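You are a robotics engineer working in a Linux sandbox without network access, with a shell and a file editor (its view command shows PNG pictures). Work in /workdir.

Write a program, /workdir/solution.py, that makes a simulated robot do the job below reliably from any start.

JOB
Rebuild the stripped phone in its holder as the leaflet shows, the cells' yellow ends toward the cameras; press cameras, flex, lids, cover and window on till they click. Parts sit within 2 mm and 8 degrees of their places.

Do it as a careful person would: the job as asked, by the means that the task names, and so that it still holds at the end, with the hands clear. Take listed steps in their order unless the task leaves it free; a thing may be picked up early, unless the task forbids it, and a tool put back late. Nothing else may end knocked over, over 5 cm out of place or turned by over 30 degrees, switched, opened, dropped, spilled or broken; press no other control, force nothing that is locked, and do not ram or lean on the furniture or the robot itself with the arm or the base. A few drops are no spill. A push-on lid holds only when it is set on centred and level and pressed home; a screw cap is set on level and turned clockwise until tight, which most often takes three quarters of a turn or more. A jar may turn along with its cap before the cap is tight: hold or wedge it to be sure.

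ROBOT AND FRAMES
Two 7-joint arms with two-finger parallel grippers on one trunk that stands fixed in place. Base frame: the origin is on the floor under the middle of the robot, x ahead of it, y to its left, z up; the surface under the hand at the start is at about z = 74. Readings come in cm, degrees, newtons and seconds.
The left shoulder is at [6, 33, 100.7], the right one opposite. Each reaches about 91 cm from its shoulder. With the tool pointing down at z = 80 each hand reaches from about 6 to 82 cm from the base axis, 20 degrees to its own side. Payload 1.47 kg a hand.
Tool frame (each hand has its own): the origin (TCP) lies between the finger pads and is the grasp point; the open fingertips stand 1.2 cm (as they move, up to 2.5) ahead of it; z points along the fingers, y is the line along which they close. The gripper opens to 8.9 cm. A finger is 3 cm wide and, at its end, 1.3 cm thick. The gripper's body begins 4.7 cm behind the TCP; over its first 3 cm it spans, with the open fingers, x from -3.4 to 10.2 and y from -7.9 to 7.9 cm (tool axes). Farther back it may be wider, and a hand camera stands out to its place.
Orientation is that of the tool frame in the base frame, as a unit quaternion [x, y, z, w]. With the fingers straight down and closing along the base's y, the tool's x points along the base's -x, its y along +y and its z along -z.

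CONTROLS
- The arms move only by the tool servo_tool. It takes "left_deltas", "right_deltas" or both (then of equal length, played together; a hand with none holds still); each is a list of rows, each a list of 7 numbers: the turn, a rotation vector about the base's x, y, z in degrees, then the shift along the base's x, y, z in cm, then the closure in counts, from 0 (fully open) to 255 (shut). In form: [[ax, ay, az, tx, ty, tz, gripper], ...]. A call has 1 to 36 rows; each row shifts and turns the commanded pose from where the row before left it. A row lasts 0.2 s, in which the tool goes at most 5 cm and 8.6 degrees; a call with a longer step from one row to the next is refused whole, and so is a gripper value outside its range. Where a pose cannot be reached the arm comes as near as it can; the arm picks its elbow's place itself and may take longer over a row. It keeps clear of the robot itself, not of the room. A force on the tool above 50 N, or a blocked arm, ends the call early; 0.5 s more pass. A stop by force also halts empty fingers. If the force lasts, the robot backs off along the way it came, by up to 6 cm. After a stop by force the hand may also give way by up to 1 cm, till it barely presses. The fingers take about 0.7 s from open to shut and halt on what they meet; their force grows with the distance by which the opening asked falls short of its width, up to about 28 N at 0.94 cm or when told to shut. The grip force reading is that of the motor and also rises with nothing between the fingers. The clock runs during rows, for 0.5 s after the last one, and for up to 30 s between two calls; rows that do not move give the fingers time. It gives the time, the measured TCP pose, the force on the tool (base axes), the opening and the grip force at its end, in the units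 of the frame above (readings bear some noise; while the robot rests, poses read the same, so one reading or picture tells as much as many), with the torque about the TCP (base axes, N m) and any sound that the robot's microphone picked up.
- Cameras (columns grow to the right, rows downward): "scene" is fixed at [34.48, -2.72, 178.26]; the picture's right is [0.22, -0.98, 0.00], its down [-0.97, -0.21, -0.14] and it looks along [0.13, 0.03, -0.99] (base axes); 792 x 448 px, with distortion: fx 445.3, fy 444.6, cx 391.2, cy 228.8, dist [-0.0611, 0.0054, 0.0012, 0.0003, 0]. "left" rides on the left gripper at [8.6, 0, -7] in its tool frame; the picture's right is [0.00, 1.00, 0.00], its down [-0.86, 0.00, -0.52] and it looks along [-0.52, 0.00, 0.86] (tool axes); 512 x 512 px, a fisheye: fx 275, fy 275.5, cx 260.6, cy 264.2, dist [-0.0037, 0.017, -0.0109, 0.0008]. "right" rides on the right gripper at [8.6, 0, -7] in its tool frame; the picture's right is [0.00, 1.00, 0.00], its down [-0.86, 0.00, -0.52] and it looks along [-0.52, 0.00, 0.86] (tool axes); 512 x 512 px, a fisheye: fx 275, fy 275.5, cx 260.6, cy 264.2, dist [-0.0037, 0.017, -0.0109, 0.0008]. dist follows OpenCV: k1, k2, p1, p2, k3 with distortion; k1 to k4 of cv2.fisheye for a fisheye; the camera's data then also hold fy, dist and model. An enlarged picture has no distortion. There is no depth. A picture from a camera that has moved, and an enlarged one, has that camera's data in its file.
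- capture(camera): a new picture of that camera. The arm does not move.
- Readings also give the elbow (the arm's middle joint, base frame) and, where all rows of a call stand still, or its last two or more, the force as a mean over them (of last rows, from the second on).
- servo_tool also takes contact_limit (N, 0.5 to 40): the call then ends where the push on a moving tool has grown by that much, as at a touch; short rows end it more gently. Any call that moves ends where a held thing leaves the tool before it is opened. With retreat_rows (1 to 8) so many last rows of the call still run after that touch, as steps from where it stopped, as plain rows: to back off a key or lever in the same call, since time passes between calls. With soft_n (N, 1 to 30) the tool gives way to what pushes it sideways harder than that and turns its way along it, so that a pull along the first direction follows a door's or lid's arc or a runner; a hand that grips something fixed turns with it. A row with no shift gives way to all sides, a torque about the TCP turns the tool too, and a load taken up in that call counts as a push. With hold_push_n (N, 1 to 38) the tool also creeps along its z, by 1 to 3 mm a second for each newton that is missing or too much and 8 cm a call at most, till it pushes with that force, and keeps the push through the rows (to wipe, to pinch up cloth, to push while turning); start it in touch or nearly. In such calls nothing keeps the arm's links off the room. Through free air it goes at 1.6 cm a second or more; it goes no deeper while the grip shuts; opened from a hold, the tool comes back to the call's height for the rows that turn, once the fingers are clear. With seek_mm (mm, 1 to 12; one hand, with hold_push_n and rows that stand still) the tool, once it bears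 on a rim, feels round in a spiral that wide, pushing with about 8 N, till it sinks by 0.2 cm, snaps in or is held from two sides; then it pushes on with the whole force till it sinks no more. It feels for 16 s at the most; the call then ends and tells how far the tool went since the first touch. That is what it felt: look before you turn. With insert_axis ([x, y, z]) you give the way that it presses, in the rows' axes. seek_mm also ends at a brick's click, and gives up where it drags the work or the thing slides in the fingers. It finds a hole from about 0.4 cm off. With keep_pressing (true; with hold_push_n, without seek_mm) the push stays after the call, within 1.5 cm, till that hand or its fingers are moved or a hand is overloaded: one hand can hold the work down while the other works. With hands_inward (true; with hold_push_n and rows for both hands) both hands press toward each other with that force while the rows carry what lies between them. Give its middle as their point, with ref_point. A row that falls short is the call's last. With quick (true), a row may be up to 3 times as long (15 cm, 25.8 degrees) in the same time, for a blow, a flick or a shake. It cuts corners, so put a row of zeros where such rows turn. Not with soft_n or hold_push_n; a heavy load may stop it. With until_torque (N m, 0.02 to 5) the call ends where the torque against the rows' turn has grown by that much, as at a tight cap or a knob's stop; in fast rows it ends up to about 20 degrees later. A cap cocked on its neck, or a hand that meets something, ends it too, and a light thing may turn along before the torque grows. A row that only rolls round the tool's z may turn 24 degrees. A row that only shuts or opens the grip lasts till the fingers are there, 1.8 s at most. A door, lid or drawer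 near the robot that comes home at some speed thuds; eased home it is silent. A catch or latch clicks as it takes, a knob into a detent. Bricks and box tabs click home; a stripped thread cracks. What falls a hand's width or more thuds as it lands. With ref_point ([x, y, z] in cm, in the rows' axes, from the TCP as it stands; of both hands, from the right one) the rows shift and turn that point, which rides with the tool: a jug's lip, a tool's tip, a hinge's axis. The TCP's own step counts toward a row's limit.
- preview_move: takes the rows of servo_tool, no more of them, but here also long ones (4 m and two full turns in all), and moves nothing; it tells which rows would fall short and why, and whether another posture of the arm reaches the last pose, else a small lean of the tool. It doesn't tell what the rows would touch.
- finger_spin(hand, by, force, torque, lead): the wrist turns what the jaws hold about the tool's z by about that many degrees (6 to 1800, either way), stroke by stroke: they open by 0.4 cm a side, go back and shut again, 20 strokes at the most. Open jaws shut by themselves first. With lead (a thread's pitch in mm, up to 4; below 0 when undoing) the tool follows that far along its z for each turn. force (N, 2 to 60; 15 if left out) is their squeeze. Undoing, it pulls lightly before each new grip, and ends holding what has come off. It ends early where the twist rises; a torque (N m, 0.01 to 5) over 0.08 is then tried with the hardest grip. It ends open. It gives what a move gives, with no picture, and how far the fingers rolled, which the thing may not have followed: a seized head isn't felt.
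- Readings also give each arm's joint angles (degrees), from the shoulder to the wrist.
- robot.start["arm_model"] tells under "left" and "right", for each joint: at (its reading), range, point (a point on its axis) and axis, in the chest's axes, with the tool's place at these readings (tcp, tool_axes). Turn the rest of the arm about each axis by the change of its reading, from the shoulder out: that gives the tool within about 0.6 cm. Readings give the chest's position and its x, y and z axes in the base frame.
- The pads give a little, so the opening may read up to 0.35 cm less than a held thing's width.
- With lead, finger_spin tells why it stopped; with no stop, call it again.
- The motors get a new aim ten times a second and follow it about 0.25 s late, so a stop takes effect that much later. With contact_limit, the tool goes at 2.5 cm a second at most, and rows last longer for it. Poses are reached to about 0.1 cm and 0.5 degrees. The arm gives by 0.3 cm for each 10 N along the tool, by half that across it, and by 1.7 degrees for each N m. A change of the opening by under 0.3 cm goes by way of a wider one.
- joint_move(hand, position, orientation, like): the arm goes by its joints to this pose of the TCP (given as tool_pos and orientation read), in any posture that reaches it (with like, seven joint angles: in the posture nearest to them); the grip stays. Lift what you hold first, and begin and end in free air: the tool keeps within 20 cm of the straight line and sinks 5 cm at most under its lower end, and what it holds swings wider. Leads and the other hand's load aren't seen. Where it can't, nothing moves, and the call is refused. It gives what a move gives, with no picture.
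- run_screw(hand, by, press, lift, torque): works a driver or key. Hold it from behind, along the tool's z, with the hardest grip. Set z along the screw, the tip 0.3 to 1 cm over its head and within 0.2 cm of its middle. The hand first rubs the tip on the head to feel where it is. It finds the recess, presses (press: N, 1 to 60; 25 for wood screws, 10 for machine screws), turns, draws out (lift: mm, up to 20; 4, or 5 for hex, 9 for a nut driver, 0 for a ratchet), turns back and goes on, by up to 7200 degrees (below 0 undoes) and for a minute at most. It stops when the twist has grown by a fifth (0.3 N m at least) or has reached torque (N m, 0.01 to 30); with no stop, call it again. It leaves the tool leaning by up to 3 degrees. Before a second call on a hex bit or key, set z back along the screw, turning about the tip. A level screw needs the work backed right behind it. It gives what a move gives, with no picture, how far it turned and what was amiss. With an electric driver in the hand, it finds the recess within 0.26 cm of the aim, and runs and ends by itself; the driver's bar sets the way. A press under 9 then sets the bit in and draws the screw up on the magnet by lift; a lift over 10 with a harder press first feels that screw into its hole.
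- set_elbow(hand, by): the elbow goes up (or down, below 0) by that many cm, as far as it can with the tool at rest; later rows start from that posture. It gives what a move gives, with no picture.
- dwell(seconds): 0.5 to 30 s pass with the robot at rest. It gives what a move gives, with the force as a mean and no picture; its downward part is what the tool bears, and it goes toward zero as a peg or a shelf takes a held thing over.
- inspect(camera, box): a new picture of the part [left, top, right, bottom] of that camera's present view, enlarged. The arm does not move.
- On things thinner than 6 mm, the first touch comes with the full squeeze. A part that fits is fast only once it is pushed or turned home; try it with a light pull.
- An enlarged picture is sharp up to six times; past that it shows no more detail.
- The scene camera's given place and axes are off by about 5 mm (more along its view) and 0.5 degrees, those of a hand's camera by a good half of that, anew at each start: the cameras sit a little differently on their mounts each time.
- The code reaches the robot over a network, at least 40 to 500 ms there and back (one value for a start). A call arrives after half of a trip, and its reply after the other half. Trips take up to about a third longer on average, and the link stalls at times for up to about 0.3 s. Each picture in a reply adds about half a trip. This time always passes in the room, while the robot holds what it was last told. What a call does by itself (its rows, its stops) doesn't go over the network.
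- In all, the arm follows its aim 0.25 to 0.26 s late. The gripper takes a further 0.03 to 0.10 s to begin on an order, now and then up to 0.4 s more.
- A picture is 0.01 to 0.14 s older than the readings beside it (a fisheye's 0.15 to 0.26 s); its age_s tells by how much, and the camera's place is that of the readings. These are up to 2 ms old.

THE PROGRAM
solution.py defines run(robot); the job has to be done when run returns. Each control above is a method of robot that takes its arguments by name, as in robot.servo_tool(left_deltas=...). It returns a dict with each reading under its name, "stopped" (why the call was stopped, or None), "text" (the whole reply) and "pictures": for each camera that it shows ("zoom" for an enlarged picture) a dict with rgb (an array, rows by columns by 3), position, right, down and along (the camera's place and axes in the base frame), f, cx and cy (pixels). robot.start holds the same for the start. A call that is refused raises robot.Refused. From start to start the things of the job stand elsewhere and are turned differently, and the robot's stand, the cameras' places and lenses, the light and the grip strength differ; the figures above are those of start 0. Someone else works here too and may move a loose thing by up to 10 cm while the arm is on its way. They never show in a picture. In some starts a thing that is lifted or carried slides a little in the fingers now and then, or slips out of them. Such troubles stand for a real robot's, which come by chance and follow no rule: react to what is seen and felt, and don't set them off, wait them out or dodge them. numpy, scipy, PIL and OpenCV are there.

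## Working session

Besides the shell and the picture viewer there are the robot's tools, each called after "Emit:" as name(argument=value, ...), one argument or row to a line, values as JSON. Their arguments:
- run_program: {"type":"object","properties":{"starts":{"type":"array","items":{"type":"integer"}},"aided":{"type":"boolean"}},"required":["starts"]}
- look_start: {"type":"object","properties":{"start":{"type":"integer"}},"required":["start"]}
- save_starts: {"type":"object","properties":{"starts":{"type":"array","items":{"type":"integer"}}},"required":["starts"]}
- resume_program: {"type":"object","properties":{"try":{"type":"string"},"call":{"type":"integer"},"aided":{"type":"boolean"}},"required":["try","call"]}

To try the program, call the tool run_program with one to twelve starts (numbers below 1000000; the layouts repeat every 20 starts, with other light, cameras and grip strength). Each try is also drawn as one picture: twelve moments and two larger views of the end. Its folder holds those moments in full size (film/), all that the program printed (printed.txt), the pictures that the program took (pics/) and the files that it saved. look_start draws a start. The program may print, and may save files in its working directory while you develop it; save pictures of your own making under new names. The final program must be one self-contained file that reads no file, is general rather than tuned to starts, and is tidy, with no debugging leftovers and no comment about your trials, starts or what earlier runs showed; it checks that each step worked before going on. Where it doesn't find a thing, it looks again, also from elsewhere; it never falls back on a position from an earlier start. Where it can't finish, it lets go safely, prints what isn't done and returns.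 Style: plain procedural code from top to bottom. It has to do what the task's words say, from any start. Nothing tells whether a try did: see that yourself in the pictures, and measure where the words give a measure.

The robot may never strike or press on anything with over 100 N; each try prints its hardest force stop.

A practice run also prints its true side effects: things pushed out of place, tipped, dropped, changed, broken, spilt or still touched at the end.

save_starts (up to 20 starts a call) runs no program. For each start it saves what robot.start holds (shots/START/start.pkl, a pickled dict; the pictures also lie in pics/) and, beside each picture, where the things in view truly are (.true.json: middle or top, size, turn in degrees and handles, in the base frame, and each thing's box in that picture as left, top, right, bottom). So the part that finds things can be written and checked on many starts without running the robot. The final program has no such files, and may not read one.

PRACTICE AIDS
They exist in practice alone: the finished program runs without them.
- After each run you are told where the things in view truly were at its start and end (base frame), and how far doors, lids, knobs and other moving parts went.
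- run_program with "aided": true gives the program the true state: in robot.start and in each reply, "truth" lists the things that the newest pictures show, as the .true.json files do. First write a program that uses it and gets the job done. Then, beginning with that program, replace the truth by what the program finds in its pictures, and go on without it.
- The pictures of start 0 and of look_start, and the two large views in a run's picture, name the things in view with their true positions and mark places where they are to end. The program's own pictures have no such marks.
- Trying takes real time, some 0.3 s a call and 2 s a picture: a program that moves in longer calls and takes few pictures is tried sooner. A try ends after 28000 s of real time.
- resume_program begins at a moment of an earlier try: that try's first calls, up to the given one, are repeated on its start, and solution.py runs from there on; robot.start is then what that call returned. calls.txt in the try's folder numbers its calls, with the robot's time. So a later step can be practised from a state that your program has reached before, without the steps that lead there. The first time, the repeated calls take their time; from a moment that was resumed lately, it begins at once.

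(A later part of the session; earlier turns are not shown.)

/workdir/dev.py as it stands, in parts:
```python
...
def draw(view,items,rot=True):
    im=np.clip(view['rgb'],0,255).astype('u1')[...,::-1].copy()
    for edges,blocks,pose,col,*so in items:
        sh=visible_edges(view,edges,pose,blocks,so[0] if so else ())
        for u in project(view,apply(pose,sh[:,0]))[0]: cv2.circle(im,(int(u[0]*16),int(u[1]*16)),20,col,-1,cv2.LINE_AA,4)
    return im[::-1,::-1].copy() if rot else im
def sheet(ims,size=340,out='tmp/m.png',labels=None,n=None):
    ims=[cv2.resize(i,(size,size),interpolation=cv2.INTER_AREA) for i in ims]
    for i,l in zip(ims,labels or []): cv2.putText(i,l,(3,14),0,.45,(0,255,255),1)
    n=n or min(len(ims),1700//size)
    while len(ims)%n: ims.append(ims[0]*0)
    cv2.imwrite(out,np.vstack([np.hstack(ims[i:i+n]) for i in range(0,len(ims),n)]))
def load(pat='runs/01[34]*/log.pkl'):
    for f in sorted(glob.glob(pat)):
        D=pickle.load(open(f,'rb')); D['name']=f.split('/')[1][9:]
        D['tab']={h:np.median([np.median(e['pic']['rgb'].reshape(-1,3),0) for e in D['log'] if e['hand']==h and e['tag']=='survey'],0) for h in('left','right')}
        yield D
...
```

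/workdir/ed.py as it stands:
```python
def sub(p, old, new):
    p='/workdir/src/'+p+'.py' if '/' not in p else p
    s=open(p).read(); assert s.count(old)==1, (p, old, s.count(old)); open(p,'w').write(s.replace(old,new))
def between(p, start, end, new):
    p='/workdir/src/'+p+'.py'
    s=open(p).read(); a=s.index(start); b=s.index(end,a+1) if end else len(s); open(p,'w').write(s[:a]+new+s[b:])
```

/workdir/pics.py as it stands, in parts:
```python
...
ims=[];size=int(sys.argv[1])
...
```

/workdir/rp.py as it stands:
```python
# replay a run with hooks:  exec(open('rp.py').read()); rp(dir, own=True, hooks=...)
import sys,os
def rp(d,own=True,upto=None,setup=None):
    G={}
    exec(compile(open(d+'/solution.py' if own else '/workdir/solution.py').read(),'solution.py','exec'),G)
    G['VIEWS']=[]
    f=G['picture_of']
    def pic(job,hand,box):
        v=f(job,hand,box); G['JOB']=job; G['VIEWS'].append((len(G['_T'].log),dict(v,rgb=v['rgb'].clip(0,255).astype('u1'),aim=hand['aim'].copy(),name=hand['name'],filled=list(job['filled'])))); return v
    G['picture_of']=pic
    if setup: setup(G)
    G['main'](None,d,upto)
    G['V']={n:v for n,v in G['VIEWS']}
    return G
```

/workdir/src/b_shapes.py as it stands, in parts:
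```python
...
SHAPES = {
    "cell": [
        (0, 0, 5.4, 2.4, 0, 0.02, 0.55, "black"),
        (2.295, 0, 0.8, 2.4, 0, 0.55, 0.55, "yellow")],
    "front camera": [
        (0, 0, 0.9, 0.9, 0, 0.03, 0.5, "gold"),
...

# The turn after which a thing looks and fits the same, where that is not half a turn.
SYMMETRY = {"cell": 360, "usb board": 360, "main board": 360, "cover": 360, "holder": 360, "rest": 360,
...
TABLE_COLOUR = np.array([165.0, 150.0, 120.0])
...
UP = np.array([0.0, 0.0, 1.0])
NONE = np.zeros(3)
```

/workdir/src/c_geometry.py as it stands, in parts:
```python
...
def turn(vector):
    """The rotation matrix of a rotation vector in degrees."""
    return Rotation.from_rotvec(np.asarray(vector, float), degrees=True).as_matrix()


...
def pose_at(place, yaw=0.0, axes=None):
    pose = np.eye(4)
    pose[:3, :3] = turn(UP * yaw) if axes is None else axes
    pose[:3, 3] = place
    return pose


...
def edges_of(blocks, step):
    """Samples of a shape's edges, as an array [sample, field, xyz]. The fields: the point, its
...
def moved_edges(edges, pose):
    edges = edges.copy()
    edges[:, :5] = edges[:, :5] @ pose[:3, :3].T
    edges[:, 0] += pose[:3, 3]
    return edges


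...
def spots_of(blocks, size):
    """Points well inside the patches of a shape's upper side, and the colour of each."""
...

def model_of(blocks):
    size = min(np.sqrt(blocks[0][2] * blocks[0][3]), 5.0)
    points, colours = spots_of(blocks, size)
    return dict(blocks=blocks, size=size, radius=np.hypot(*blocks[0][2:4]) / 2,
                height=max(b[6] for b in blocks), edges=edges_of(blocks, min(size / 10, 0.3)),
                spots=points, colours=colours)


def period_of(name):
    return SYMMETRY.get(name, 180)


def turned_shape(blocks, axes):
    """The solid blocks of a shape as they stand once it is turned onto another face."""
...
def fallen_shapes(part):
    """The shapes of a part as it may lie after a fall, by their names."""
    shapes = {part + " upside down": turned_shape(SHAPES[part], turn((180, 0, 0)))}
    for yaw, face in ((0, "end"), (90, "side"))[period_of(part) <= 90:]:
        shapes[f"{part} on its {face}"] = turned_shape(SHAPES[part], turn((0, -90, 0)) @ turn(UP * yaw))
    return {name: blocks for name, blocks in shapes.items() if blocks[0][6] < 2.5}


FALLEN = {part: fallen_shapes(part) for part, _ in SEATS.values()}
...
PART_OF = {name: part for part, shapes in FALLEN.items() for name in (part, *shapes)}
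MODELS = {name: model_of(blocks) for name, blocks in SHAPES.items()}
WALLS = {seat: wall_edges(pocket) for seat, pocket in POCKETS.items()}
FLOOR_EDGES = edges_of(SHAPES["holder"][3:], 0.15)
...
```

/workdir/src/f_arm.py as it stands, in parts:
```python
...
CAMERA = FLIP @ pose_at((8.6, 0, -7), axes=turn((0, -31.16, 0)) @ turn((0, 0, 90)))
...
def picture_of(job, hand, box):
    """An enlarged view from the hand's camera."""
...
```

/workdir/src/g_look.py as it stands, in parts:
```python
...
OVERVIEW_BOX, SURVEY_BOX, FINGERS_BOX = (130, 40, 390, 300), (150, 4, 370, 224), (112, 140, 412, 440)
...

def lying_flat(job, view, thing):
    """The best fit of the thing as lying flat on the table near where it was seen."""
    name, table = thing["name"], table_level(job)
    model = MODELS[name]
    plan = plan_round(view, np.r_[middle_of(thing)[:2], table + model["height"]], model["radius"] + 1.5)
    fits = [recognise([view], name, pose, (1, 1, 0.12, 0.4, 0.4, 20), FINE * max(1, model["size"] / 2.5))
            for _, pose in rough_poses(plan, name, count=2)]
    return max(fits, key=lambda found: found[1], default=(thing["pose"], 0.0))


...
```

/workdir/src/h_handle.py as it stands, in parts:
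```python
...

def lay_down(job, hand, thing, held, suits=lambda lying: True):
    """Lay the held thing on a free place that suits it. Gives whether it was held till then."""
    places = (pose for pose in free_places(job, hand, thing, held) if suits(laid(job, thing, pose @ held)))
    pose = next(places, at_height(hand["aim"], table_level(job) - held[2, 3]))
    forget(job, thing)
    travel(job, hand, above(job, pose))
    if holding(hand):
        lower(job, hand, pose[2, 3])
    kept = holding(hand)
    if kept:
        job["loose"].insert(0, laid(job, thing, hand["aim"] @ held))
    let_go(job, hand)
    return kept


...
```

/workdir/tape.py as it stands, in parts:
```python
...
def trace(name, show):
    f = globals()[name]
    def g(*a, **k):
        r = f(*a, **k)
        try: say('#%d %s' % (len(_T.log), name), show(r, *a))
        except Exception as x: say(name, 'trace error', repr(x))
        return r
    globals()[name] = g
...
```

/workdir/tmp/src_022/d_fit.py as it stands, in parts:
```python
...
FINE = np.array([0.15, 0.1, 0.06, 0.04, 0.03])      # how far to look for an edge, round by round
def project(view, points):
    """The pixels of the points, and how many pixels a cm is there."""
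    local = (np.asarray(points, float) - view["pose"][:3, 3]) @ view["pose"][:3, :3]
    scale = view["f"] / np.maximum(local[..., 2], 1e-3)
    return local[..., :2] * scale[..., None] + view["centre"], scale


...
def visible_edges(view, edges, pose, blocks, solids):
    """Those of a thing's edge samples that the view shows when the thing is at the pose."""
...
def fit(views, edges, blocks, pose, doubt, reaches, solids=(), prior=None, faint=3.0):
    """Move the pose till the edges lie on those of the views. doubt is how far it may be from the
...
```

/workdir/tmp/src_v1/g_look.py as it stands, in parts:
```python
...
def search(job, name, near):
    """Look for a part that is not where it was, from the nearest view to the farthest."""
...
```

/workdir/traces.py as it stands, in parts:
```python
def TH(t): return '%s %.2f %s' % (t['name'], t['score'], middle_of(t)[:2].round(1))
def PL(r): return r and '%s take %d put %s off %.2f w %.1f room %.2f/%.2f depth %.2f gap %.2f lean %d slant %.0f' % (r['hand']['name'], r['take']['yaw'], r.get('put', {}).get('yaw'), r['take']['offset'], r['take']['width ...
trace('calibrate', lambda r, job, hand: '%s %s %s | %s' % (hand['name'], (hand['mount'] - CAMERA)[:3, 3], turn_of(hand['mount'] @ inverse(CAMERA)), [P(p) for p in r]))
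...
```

View /workdir/tmp/m.png

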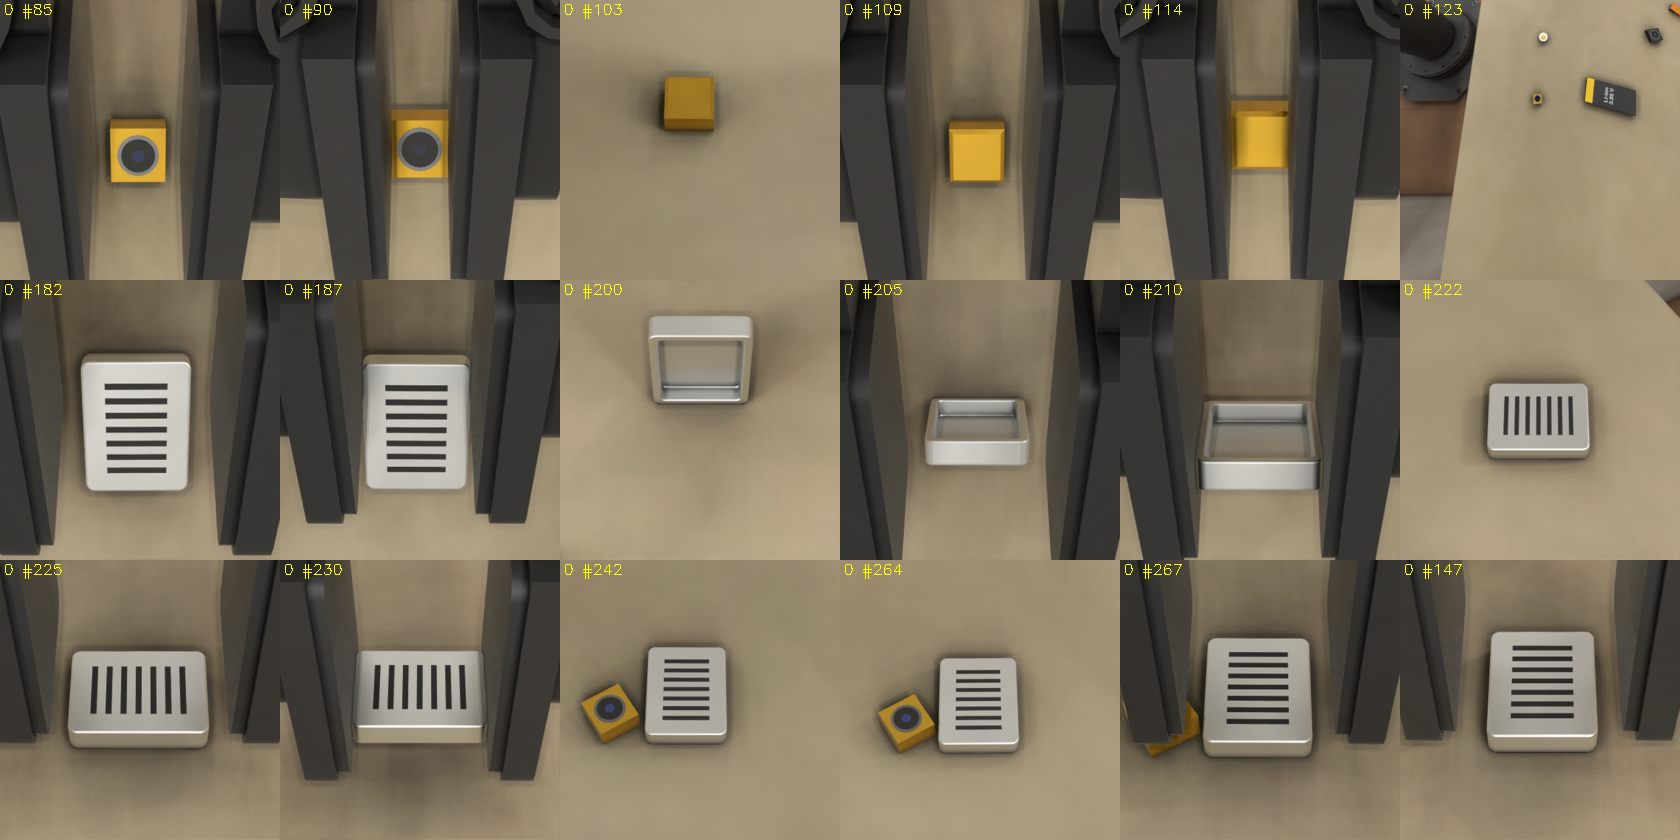

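```bash
cd /workdir; cat > ex8.py <<'E'
import sys,re
for s in sys.argv[2:]:
    print('==',s); last=None
    for l in open(f'runs/{sys.argv[1]}_start{s}/trace.txt'):
        l=l.rstrip()
        if l.startswith(('AT','OVER')):
            t=re.findall(r"'tilt': (\d+)",l); o=' '.join(l.split('[')[0].split())+' tilt'+'/'.join(t)+(' notflat' if 'False' in l else '')
        elif l.startswith('PLAN') and 'None None' not in l: o='PLAN '+l.split()[1]+' '+' '.join(l.split()[-2:])
        elif l.startswith(('   ','LOST','Trace')): o=l.strip().replace('servo_tool','').replace('out of reach, approached as far as the arm can','')[:95]
        elif '=> None' in l: o='takefail'
        else: continue
        print(o,end='; ')
    print()
E
python3 ex8.py 023 4 12 1; ls runs/023_start13/film | head -20; python3 - <<'E'
from PIL import Image
import glob
print(Image.open(sorted(glob.glob('/workdir/runs/023_start13/film/*'))[0]).size)
E
```

```text
== 4
AT 64 earpiece tilt0; AT 84 earpiece tilt0; AT 105 earpiece tilt0; PLAN left y149.9 t11.5; #110  left hand : row 8 (row 8: the arm would meet the robot's body; short by 0.0 cm and 6.0 de; takefail; OVER 122 earpiece tilt0; AT 125 earpiece upside down tilt0; PLAN left y149.8 t11.5; #127  left hand : row 8 (row 8: the arm would meet the robot's body; short by 0.0 cm and 6.0 de; takefail; OVER 139 earpiece tilt0; AT 142 earpiece upside down tilt0; PLAN left y149.9 t11.5; #144  left hand : row 8 (row 8: the arm would meet the other arm; short by 0.0 cm and 6.0 degre; takefail; OVER 156 earpiece tilt0; AT 159 earpiece tilt0; AT 161 usb board tilt0; AT 179 usb board tilt0; AT 197 usb board tilt0; AT 215 usb board tilt0; AT 233 usb board tilt0; AT 251 usb board tilt0; AT 269 usb board tilt0; AT 287 window tilt0; AT 305 window tilt0; AT 323 window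 tilt0; AT 341 window tilt0; AT 359 window tilt0; AT 377 window tilt0; AT 395 window tilt0; 
== 12
AT 62 wide camera tilt0; AT 80 wide camera tilt0; PLAN left y150.0 t22.0; #92  left hand : row 16 (row 16: the arm would meet the other arm; short by 0.2 cm and 6.0 degr; OVER 104 wide camera tilt90; AT 108 wide camera on its side tilt90; PLAN left y150.6 t9.6; OVER 134 wide camera tilt180; AT 138 wide camera upside down tilt180; PLAN left y150.4 t22.0; #153  left hand : row 16 (row 16: the arm would meet the other arm; short by 0.2 cm and 6.0 deg; OVER 165 wide camera tilt90; AT 172 wide camera on its side tilt90; PLAN left y150.6 t9.6; OVER 198 wide camera tilt0; AT 202 wide camera tilt0; AT 206 main board tilt0; AT 226 main board tilt0; AT 244 main board tilt0; AT 262 main board tilt0; AT 280 main board tilt0; AT 298 main board tilt0; AT 316 main board tilt0; AT 336 loudspeaker tilt0; AT 354 loudspeaker tilt0; PLAN right y150.2 t22.0; OVER 377 loudspeaker tilt90; AT 380 loudspeaker on its end tilt90; PLAN right y150.2 t8.6; OVER 405 loudspeaker tilt180; AT 407 loudspeaker upside down tilt180; AT 425 loudspeaker upside down tilt180; AT 443 loudspeaker upside down tilt180; AT 461 loudspeaker upside down tilt180; 
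== 1
AT 79 zoom camera tilt0; AT 97 zoom camera tilt0; PLAN left y149.7 t19.5; #112  left hand : row 15 (row 15: the arm would meet the other arm; short by 0.2 cm and 5.0 deg; OVER 123 zoom camera tilt90; AT 130 zoom camera on its side tilt90; PLAN left y148.2 t9.0; OVER 155 zoom camera tilt; AT 159 zoom camera upside down tilt; PLAN left y147.2 t19.5; #174  left hand : row 15 (row 15: the arm would meet the other arm; short by 0.2 cm and 4.0 deg; OVER 185 zoom camera tilt90; AT 189 zoom camera on its side tilt90; AT 209 zoom camera on its side tilt90; PLAN left y149.9 t9.0; #224  left hand : row 13 (row 13: the arm would meet the other arm; short by 0.1 cm and 3.0 deg; OVER 234 zoom camera tilt0; AT 238 zoom camera upside down tilt0; AT 245 cover tilt0; AT 269 cover tilt0; AT 293 cover tilt0; AT 317 cover tilt0; #329  stopped in row 2: the held thing left the tool; the commanded pose is now the measured on; AT 336 zoom camera upside down tilt0; AT 354 zoom camera upside down tilt0; PLAN left y30.0 t19.5; OVER 379 cover tilt0; LOST cover; AT 384 copper lid tilt0; AT 403 copper lid tilt0; PLAN right y90.1 t22.0; OVER 423 copper lid tilt90; AT 426 copper lid on its end tilt90; AT 446 copper lid on its end tilt90; PLAN left y149.8 t8.6; #461  left hand : row 13 (row 13: the arm would meet the other arm; short by 0.2 cm and 6.0 deg; OVER 471 copper lid tilt180; AT 478 copper lid upside down tilt180 notflat; AT 498 copper lid upside down tilt180; PLAN left y149.8 t22.0; #513  left hand : row 16 (row 16: the arm would meet the other arm; short by 0.2 cm and 5.0 deg; OVER 524 copper lid tilt90; AT 528 copper lid on its end tilt90; 
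00_0s.png
01_37s.png
02_80s.png
03_106s.png
04_189s.png
05_268s.png
06_375s.png
07_519s.png
08_723s.png
09_858s.png
10_1031s.png
11_1161s.png
(640, 400)
```

View /workdir/runs/023_start1/film.png

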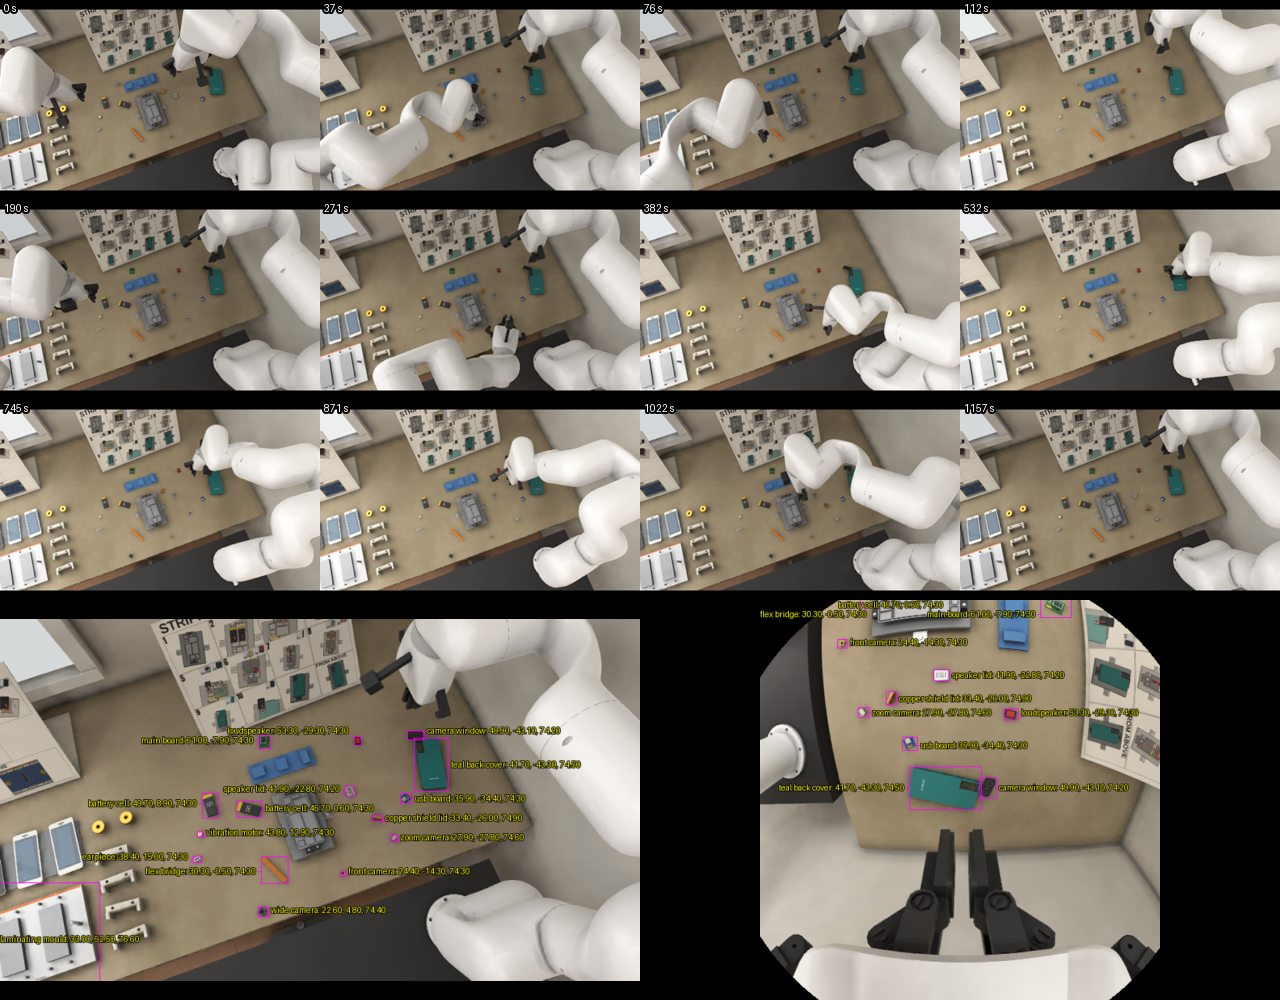

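```bash
cd /workdir; cat pics.py; cat > pics2.py <<'E'
import sys,pickle,cv2,numpy as np
size=int(sys.argv[1]); ims=[]
for a in sys.argv[2:]:
    d,ns=a.split(':'); L=pickle.load(open(f'runs/{d}/tape.pkl','rb'))['log']
    for n in map(int,ns.split(',')):
        while L[n-1]['name']!='inspect': n-=1
        im=cv2.imdecode(L[n-1]['r']['pictures']['zoom']['rgb'],1)[::-1,::-1,::-1]
        im=cv2.resize(im,(size,size),interpolation=cv2.INTER_AREA); cv2.putText(im,f'{d.split("start")[1]} #{n}',(3,14),0,.45,(0,255,255),1); ims.append(im)
k=min(len(ims),1700//size)
while len(ims)%k: ims.append(ims[0]*0)
cv2.imwrite('tmp/m.png',np.vstack([np.hstack(ims[i:i+k]) for i in range(0,len(ims),k)]))
E
python3 pics2.py 280 023_start13:118,126,149,179,311,333 023_start12:108,138,172,380,407,411 023_start1:130,159,189,426,478,498
```

```text
# pics.py run size n1 n2 ... : the taped pictures of those calls (turned so that the fingers are on top)
import pickle,sys,cv2,numpy as np
ims=[];size=int(sys.argv[1])
for a in sys.argv[2:]:
    if a.startswith('0'): L=pickle.load(open('runs/'+a+'/tape.pkl','rb'))['log']; nm=a[9:]; continue
    n=int(a)
    while L[n-1]['name']!='inspect': n-=1
    im=cv2.imdecode(L[n-1]['r']['pictures']['zoom']['rgb'],1)[::-1,::-1,::-1]
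    im=cv2.resize(im,(size,size),interpolation=cv2.INTER_AREA); cv2.putText(im,'%s #%d'%(nm,n),(3,14),0,.5,(0,255,255),1); ims.append(im)
k=min(len(ims),1700//size)
while len(ims)%k: ims.append(ims[0]*0)
cv2.imwrite('tmp/m.png',np.vstack([np.hstack(ims[i:i+k]) for i in range(0,len(ims),k)]))
```

View /workdir/tmp/m.png

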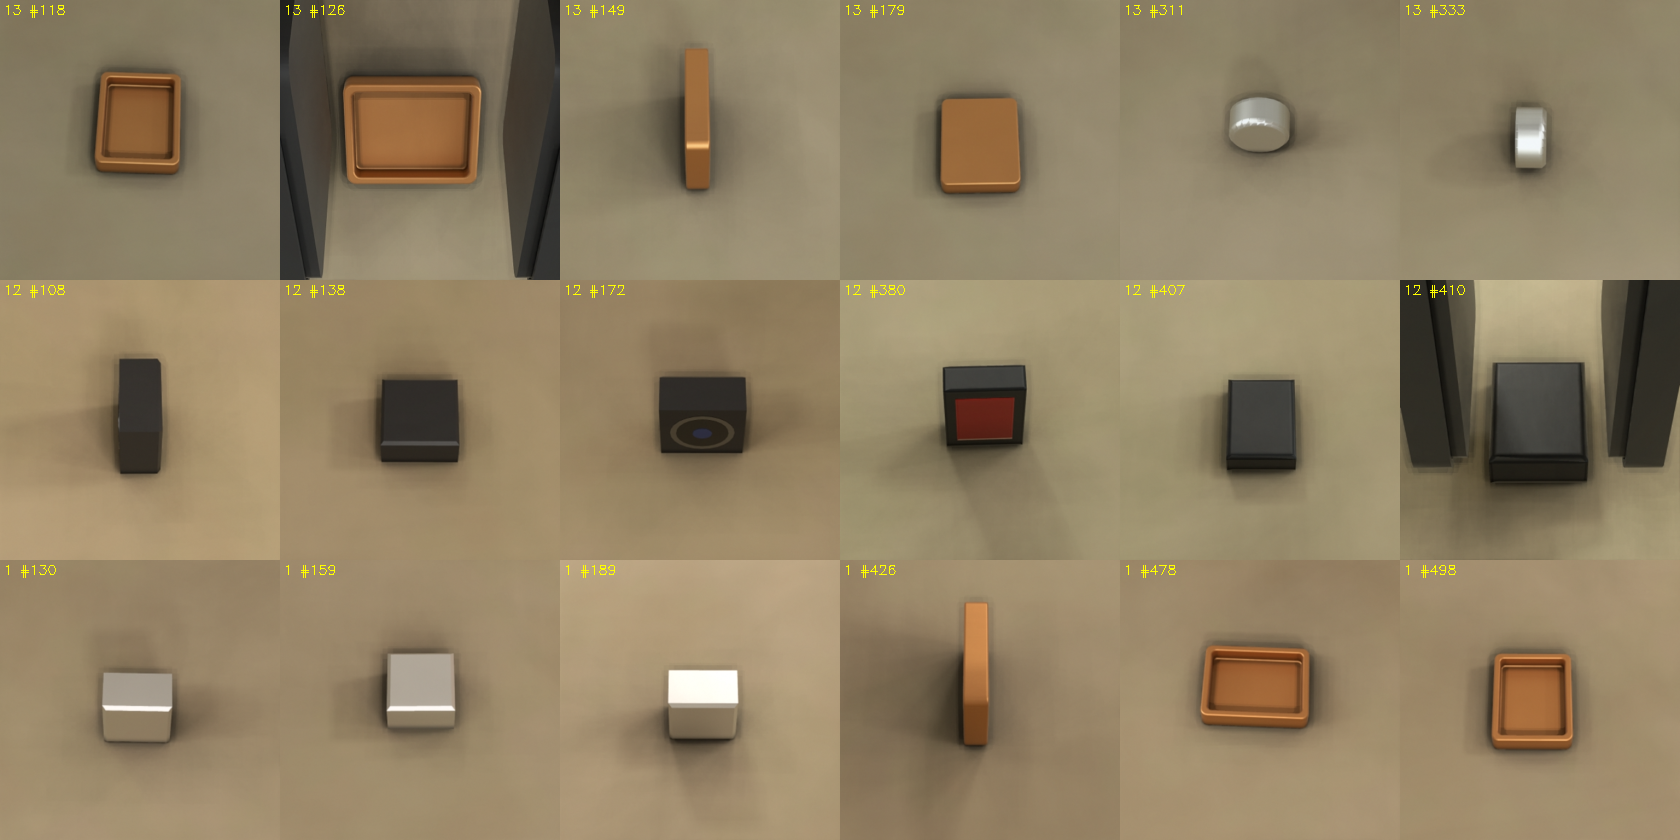

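```bash
cd /workdir; export OMP_NUM_THREADS=1; python3 - <<'E'
from ed import *
sub('b_shapes','''# The turn after which''','''# What more there is to see of a part that lies upside down.
UNDERSIDES = {
    "speaker lid": [(0, 0, 1.9, 1.4, 0, 0.4, 0.4, "silver")],
    "copper lid": [(0, 0, 1.4, 1.9, 0, 0.435, 0.435, "copper")],
}

# The turn after which''')
between('c_geometry','def model_of','def period_of','''def model_of(blocks, body):
    """What the search needs of a shape, sampled as finely as suits the upright body."""
    size = min(np.sqrt(body[2] * body[3]), 5.0)
    points, colours = spots_of(blocks, size)
    return dict(blocks=blocks, size=size, radius=np.hypot(*blocks[0][2:4]) / 2,
                height=max(b[6] for b in blocks), edges=edges_of(blocks, min(size / 10, 0.3)),
                spots=points, colours=colours)


def wheel_edges(thickness, diameter):
    """The edges of a disc that stands on its rim."""
    face = edges_of([(0, 0, diameter, diameter, diameter / 2, -thickness / 2, thickness / 2, None)], 0.11)
    rows = [[out * diameter / 2 + UP * z, UP, out, turn(UP * way) @ out, turn(-UP * way) @ out, NONE]
            for out in turn(np.arange(0, 360, 20)[:, None] * UP)[:, 0] for way in (10, -10) for z in (-0.15, -0.05, 0.05, 0.15)]
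    edges = np.concatenate([face, moved_edges(face, pose_at(NONE, axes=turn((180, 0, 0)))), rows])
    return moved_edges(edges, pose_at(UP * diameter / 2, axes=turn((0, 90, 0))))


''')
sub('c_geometry','''turned_shape(SHAPES[part], turn((180, 0, 0)))}''','''turned_shape(SHAPES[part], turn((180, 0, 0))) + UNDERSIDES.get(part, [])}''')
sub('c_geometry','''MODELS = {name: model_of(blocks) for name, blocks in SHAPES.items()}
''','''MODELS = {name: model_of(blocks, SHAPES[PART_OF.get(name, name)][0]) for name, blocks in SHAPES.items()}
MODELS["motor on its side"]["edges"] = wheel_edges(*SHAPES["motor on its side"][0][2:4])
''')
E
cat > t36.py <<'E'
# gather close views (with the true way) from taped runs
import sys,re,pickle
exec(open('rp.py').read())
import numpy as np
out=[]
for d in sys.argv[2:]:
    rec=[]
    def setup(G):
        f=G['lying_flat']
        def g(job,view,thing):
            T=G['_T']; tr=T.log[-1]['r'].get('truth') or T.last.get('truth')
            rec.append(dict(run=d,n=len(T.log),view=dict(view,rgb=view['rgb'].clip(0,255).astype('u1')),name=thing['name'],pose=thing['pose'].copy(),holder=job['holder'].copy(),truth=tr))
            return f(job,view,thing)
        G['lying_flat']=g
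        if 'exp' in sys.argv[1]: G['lay_down'].__globals__  # same module
    try: rp('runs/'+d,setup=setup)
    except Exception as x: print(d,repr(x))
    print(d,len(rec)); out+=rec
pickle.dump(out,open('tmp/close_%s.pkl'%sys.argv[1],'wb'))
E
cat > t37.py <<'E'
# close views straight from the tapes: 'AT n name [pose]' lines of the rolling experiments
import sys,re,ast
exec(open('dev.py').read())
out=[]
for d in sorted(sum((glob.glob('runs/%s_start*'%a) for a in sys.argv[2:]),[])):
    D=pickle.load(open(d+'/tape.pkl','rb')); L=D['log']; T=open(d+'/trace.txt').read().split('\n')
    mount={}
    for l in T:
        m=re.match(r'#\d+ calibrate (\w+) \[(.*?)\] \[(.*?)\]',l)
        if m: mount[m[1]]=pose_at(CAMERA[:3,3]+np.array(m[2].split(),float),axes=turn(np.array(m[3].split(),float))@CAMERA[:3,:3])
        if l.startswith('holder'): holder=pose_at(np.array(re.search(r'\[(.*?)\]',l)[1].split(),float))
    gain={h:(TABLE_COLOUR/np.median([np.median(cv2.imdecode(e['r']['pictures']['zoom']['rgb'],1)[::4,::4],(0,1)) for e in L[:66] if e['name']=='inspect' and e['kw']['camera']==h and tuple(e['kw']['box'])==SURVEY_BOX],0)).astype('f4') for h in mount}
    def view(n):
        e=L[n-1]; h=e['kw']['camera']; k=n-1
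        while h+'_tool_pos' not in L[k]['r'] or L[k]['name']=='inspect': k-=1
        class R:
            def inspect(s,**kw): return dict(pictures={k:dict(p,rgb=cv2.imdecode(p['rgb'],1)) for k,p in e['r']['pictures'].items()})
        v=picture_of(dict(robot=R()),dict(name=h,reading=L[k]['r'],gain=gain[h],mount=mount[h]),(0,0,1,1))
        return dict(v,rgb=v['rgb'].clip(0,255).astype('u1'))
    seen=set()
    for l in T:
        m=re.match(r'(AT|OVER) (\d+) ([a-z ]+?) (\[.*)',l)
        if not m or "'centre'" not in l: continue
        n=int(m[2]); part=PART_OF[m[3]]
        c=[np.array(x.split(','),float) for x in re.findall(r"'centre': \[(.*?)\]",l)]; tl=list(map(int,re.findall(r"'tilt': (\d+)",l))); tp=[float(x.split(',')[1]) for x in re.findall(r"'foot_top_z': \[(.*?)\]",l)]
        if L[n-1]['name']!='inspect': continue
        v=view(n); k=int(np.argmin([np.linalg.norm(project(v,x)[0]-v['centre']) for x in c[:len(tp)]]))
        way=part if tl[k]<20 else part+' upside down' if tl[k]>150 else min((w for w in FALLEN[part] if 'on its' in w),key=lambda w:abs(MODELS[w]['height']+74-tp[k]),default='?')
        key=(m[1],way,tuple(np.round(c[k][:2]/2)))
        if key in seen: continue
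        seen.add(key); out.append(dict(run=d[5:],n=n,kind=m[1],view=v,way=way,centre=c[k],holder=holder,tilt=tl[k]))
print(len(out)); pickle.dump(out,open('tmp/ways_%s.pkl'%sys.argv[1],'wb'))
E
python3 t37.py a 023
cat > t38.py <<'E'
import sys
exec(open('dev.py').read())
for r in pickle.load(open('tmp/ways_%s.pkl'%sys.argv[1],'rb')):
    if r['kind']!='AT' or r['way']=='?': continue
    v=dict(r['view'],rgb=r['view']['rgb'].astype('f4')); job=dict(holder=r['holder']); part=PART_OF[r['way']]; res=[]
    for w in (part,*FALLEN[part]):
        th=dict(name=w,pose=pose_at(np.r_[r['centre'][:2],74]))
        p,s=lying_flat(job,v,th); n=len(visible_edges(v,MODELS[w]['edges'],p,SHAPES[w],()))
        res.append('%s%s %.2f n%d z%.1f'%('*'*(w==r['way']),w[len(part):].split()[-1] if w!=part else 'up',s,n,p[2,3]-74))
    print(r['run'][9:],r['n'],part,' | '.join(res))
E
python3 t38.py a
```

```text
76
0 61 front camera *up 0.98 n112 z0.1 | down 0.97 n60 z0.1 | side 0.69 n60 z-0.1
0 79 front camera *up 0.98 n112 z0.0 | down 0.97 n60 z0.0 | side 0.62 n60 z0.0
0 103 front camera up 0.00 n112 z0.0 | *down 0.97 n60 z-0.0 | side 0.64 n60 z0.0
0 143 speaker lid *up 0.97 n136 z0.1 | down 0.58 n86 z0.2 | end 0.67 n53 z0.1 | side 0.50 n55 z0.0
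0 177 speaker lid *up 0.97 n136 z0.2 | down 0.59 n86 z0.2 | end 0.54 n53 z-0.1 | side 0.56 n57 z-0.0
0 200 speaker lid up 0.24 n144 z-0.0 | down 0.51 n86 z0.0 | *end 0.96 n53 z0.2 | side 0.63 n55 z0.0
0 222 speaker lid *up 0.97 n136 z0.1 | down 0.45 n86 z0.1 | end 0.59 n53 z0.0 | side 0.48 n55 z0.0
0 242 speaker lid *up 0.96 n134 z0.2 | down 0.37 n84 z0.0 | end 0.68 n53 z-0.2 | side 0.48 n46 z0.1
0 277 flex *up 0.98 n62 z-0.1 | down 0.98 n62 z0.4 | side 0.35 n89 z0.0
1 79 zoom camera *up 0.99 n114 z0.1 | down 0.99 n62 z0.1 | side 0.64 n62 z-0.0
1 97 zoom camera *up 0.98 n114 z0.0 | down 0.99 n62 z0.1 | side 0.63 n62 z-0.0
1 130 zoom camera up 0.45 n114 z0.1 | down 0.66 n62 z-0.0 | *side 0.97 n62 z0.1
1 189 zoom camera up 0.00 n124 z0.0 | down 0.67 n62 z-0.2 | *side 0.95 n62 z0.1
1 209 zoom camera up 0.00 n124 z0.0 | down 0.49 n62 z0.1 | *side 0.91 n58 z0.0
1 238 zoom camera *up 0.98 n114 z0.1 | down 0.99 n62 z0.1 | side 0.63 n62 z-0.0
1 245 cover *up 0.91 n197 z0.0 | down 0.92 n163 z0.1
1 336 zoom camera *up 0.00 n0 z0.0 | down 0.00 n0 z0.0 | side 0.00 n0 z0.0
1 384 copper lid *up 0.95 n50 z0.2 | down 0.58 n84 z0.2 | end 0.38 n37 z-0.1 | side 0.47 n53 z0.0
1 403 copper lid *up 0.91 n50 z0.2 | down 0.54 n84 z0.0 | end 0.41 n37 z0.0 | side 0.51 n53 z0.0
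1 426 copper lid up 0.00 n52 z0.0 | down 0.00 n86 z0.0 | *end 0.95 n46 z-0.0 | side 0.90 n46 z-0.0
1 446 copper lid up 0.46 n52 z-0.0 | down 0.37 n86 z0.0 | *end 0.91 n55 z0.1 | side 0.52 n53 z-0.1
1 478 copper lid up 0.97 n52 z0.2 | *down 0.70 n86 z-0.0 | end 0.48 n55 z0.0 | side 0.56 n49 z0.1
1 498 copper lid up 0.73 n50 z-0.0 | *down 0.68 n84 z0.1 | end 0.38 n46 z-0.1 | side 0.64 n53 z0.0
1 528 copper lid up 0.35 n60 z-0.1 | down 0.00 n93 z0.0 | *end 0.93 n46 z0.1 | side 0.86 n46 z0.0
12 62 wide camera *up 0.92 n112 z0.1 | down 0.90 n60 z0.1 | side 0.56 n60 z0.1
12 80 wide camera *up 0.93 n112 z0.0 | down 0.90 n60 z0.1 | side 0.53 n60 z0.1
12 108 wide camera up 0.00 n122 z0.0 | down 0.00 n70 z0.0 | *side 0.80 n55 z0.1
12 138 wide camera up 0.00 n122 z0.0 | *down 0.94 n60 z-0.1 | side 0.52 n60 z0.1
12 202 wide camera *up 0.93 n112 z0.1 | down 0.89 n60 z0.1 | side 0.49 n60 z0.2
12 206 main board *up 0.95 n121 z0.0 | down 0.70 n40 z0.0
12 336 loudspeaker *up 0.94 n90 z0.0 | down 0.50 n57 z-0.1 | end 0.33 n57 z0.0 | side 0.54 n60 z-0.2
12 354 loudspeaker *up 0.93 n90 z0.0 | down 0.73 n60 z-0.0 | end 0.41 n60 z0.2 | side 0.40 n60 z-0.1
12 380 loudspeaker up 0.00 n99 z0.0 | down 0.52 n57 z-0.1 | *end 0.90 n57 z0.0 | side 0.50 n60 z-0.0
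12 407 loudspeaker up 0.00 n99 z0.0 | *down 0.94 n57 z-0.1 | end 0.60 n57 z0.2 | side 0.50 n42 z0.1
13 66 copper lid *up 0.97 n52 z0.2 | down 0.60 n86 z0.2 | end 0.46 n55 z0.0 | side 0.47 n53 z-0.0
13 87 copper lid *up 0.96 n50 z0.3 | down 0.58 n84 z0.3 | end 0.26 n57 z-0.0 | side 0.49 n55 z0.0
13 118 copper lid up 0.82 n50 z0.0 | *down 0.70 n84 z-0.2 | end 0.43 n46 z-0.1 | side 0.67 n53 z-0.0
13 149 copper lid up 0.28 n50 z-0.0 | down 0.27 n94 z-0.0 | *end 0.93 n46 z0.0 | side 0.89 n46 z0.1
13 179 copper lid *up 0.96 n50 z0.1 | down 0.59 n84 z0.1 | end 0.33 n46 z0.0 | side 0.50 n53 z0.0
13 197 copper lid *up 0.96 n50 z0.2 | down 0.58 n84 z0.2 | end 0.37 n37 z-0.0 | side 0.53 n53 z0.1
13 219 motor *up 0.97 n62 z0.0 | down 0.96 n47 z0.0 | side 0.60 n56 z-0.0
13 239 motor *up 0.98 n62 z0.0 | down 0.98 n46 z0.0 | side 0.58 n56 z0.0
13 280 motor *up 0.99 n63 z0.0 | down 0.99 n47 z0.0 | side 0.45 n53 z0.0
13 311 motor up 0.37 n63 z0.0 | down 0.60 n46 z0.0 | *side 0.79 n58 z-0.1
13 333 motor up 0.35 n63 z0.0 | down 0.56 n46 z0.0 | *side 0.87 n30 z0.1
13 376 cell *up 0.54 n82 z0.3 | down 0.54 n74 z0.3 | side 0.31 n74 z-0.1
4 64 earpiece *up 0.99 n90 z0.1 | down 0.99 n64 z0.1 | end 0.68 n64 z0.1 | side 0.61 n43 z-0.0
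4 84 earpiece *up 0.99 n90 z0.0 | down 0.99 n64 z0.1 | end 0.74 n64 z-0.0 | side 0.49 n57 z-0.0
4 105 earpiece *up 0.99 n83 z0.1 | down 0.99 n57 z0.1 | end 0.74 n47 z-0.0 | side 0.73 n40 z0.1
4 161 usb board *up 0.93 n77 z-0.1 | down 0.83 n40 z-0.2 | end 0.53 n68 z-0.0 | side 0.55 n76 z-0.1
4 179 usb board *up 0.92 n77 z0.0 | down 0.95 n40 z-0.3 | end 0.38 n68 z-0.0 | side 0.55 n80 z-0.1
4 287 window *up 0.90 n113 z0.1 | down 0.79 n49 z-0.0 | side 0.37 n56 z-0.0
```

```bash
cd /workdir; export OMP_NUM_THREADS=1; cat > t39.py <<'E'
exec(open('dev.py').read())
R=[r for r in pickle.load(open('tmp/ways_a.pkl','rb')) if r['kind']=='AT' and r['way'] in('copper lid','copper lid upside down')]
ims=[]
for r in R:
    v=dict(r['view'],rgb=r['view']['rgb'].astype('f4')); job=dict(holder=r['holder'])
    p,s=lying_flat(job,v,dict(name='copper lid',pose=pose_at(np.r_[r['centre'][:2],74])))
    row=[]
    for inset in (0.1,0.13,0.16,0.19,0.22):
        bl=SHAPES['copper lid upside down'][:1]+[(0,0,1.7-2*inset,2.2-2*inset,0,0.435,0.435,'copper')]
        e=edges_of(bl,0.19); q,s2=fit([v],e,bl,p,(1,1,0.12,0.4,0.4,20),FINE[1:])
        inner=e[len(edges_of(bl[:1],0.19)):]
        row.append('%.2f/%.2f'%(s2,fit([v],inner,bl,q,np.full(6,0.001),(0.04,))[1]))
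    print(r['run'],r['n'],r['way'],'%.2f'%s,row)
    if 'down' in r['way']:
        im=draw(v,[(MODELS[r['way']]['edges'],SHAPES[r['way']],lying_flat(job,v,dict(name=r['way'],pose=p))[0],(0,255,0))],rot=False); c=project(v,r['centre'])[0].astype(int); ims.append(im[c[1]-130:c[1]+130,c[0]-130:c[0]+130])
sheet(ims,520)
E
python3 t39.py
```

```text
023_start1 384 copper lid 0.95 ['0.57/0.08', '0.57/0.04', '0.58/0.03', '0.59/0.04', '0.60/0.04']
023_start1 403 copper lid 0.91 ['0.55/0.06', '0.55/0.05', '0.56/0.04', '0.56/0.05', '0.57/0.04']
023_start1 478 copper lid upside down 0.97 ['0.86/0.69', '0.96/0.96', '0.81/0.53', '0.79/0.41', '0.83/0.58']
023_start1 498 copper lid upside down 0.73 ['0.70/0.61', '0.72/0.63', '0.74/0.68', '0.74/0.79', '0.71/0.63']
023_start13 66 copper lid 0.97 ['0.58/0.09', '0.59/0.04', '0.60/0.03', '0.60/0.03', '0.61/0.03']
023_start13 87 copper lid 0.96 ['0.59/0.09', '0.57/0.03', '0.58/0.03', '0.59/0.05', '0.60/0.04']
023_start13 118 copper lid upside down 0.82 ['0.81/0.74', '0.97/0.98', '0.84/0.63', '0.77/0.86', '0.79/0.65']
023_start13 179 copper lid 0.96 ['0.57/0.08', '0.57/0.04', '0.59/0.04', '0.58/0.03', '0.60/0.04']
023_start13 197 copper lid 0.96 ['0.59/0.09', '0.57/0.04', '0.59/0.04', '0.58/0.03', '0.60/0.03']
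```

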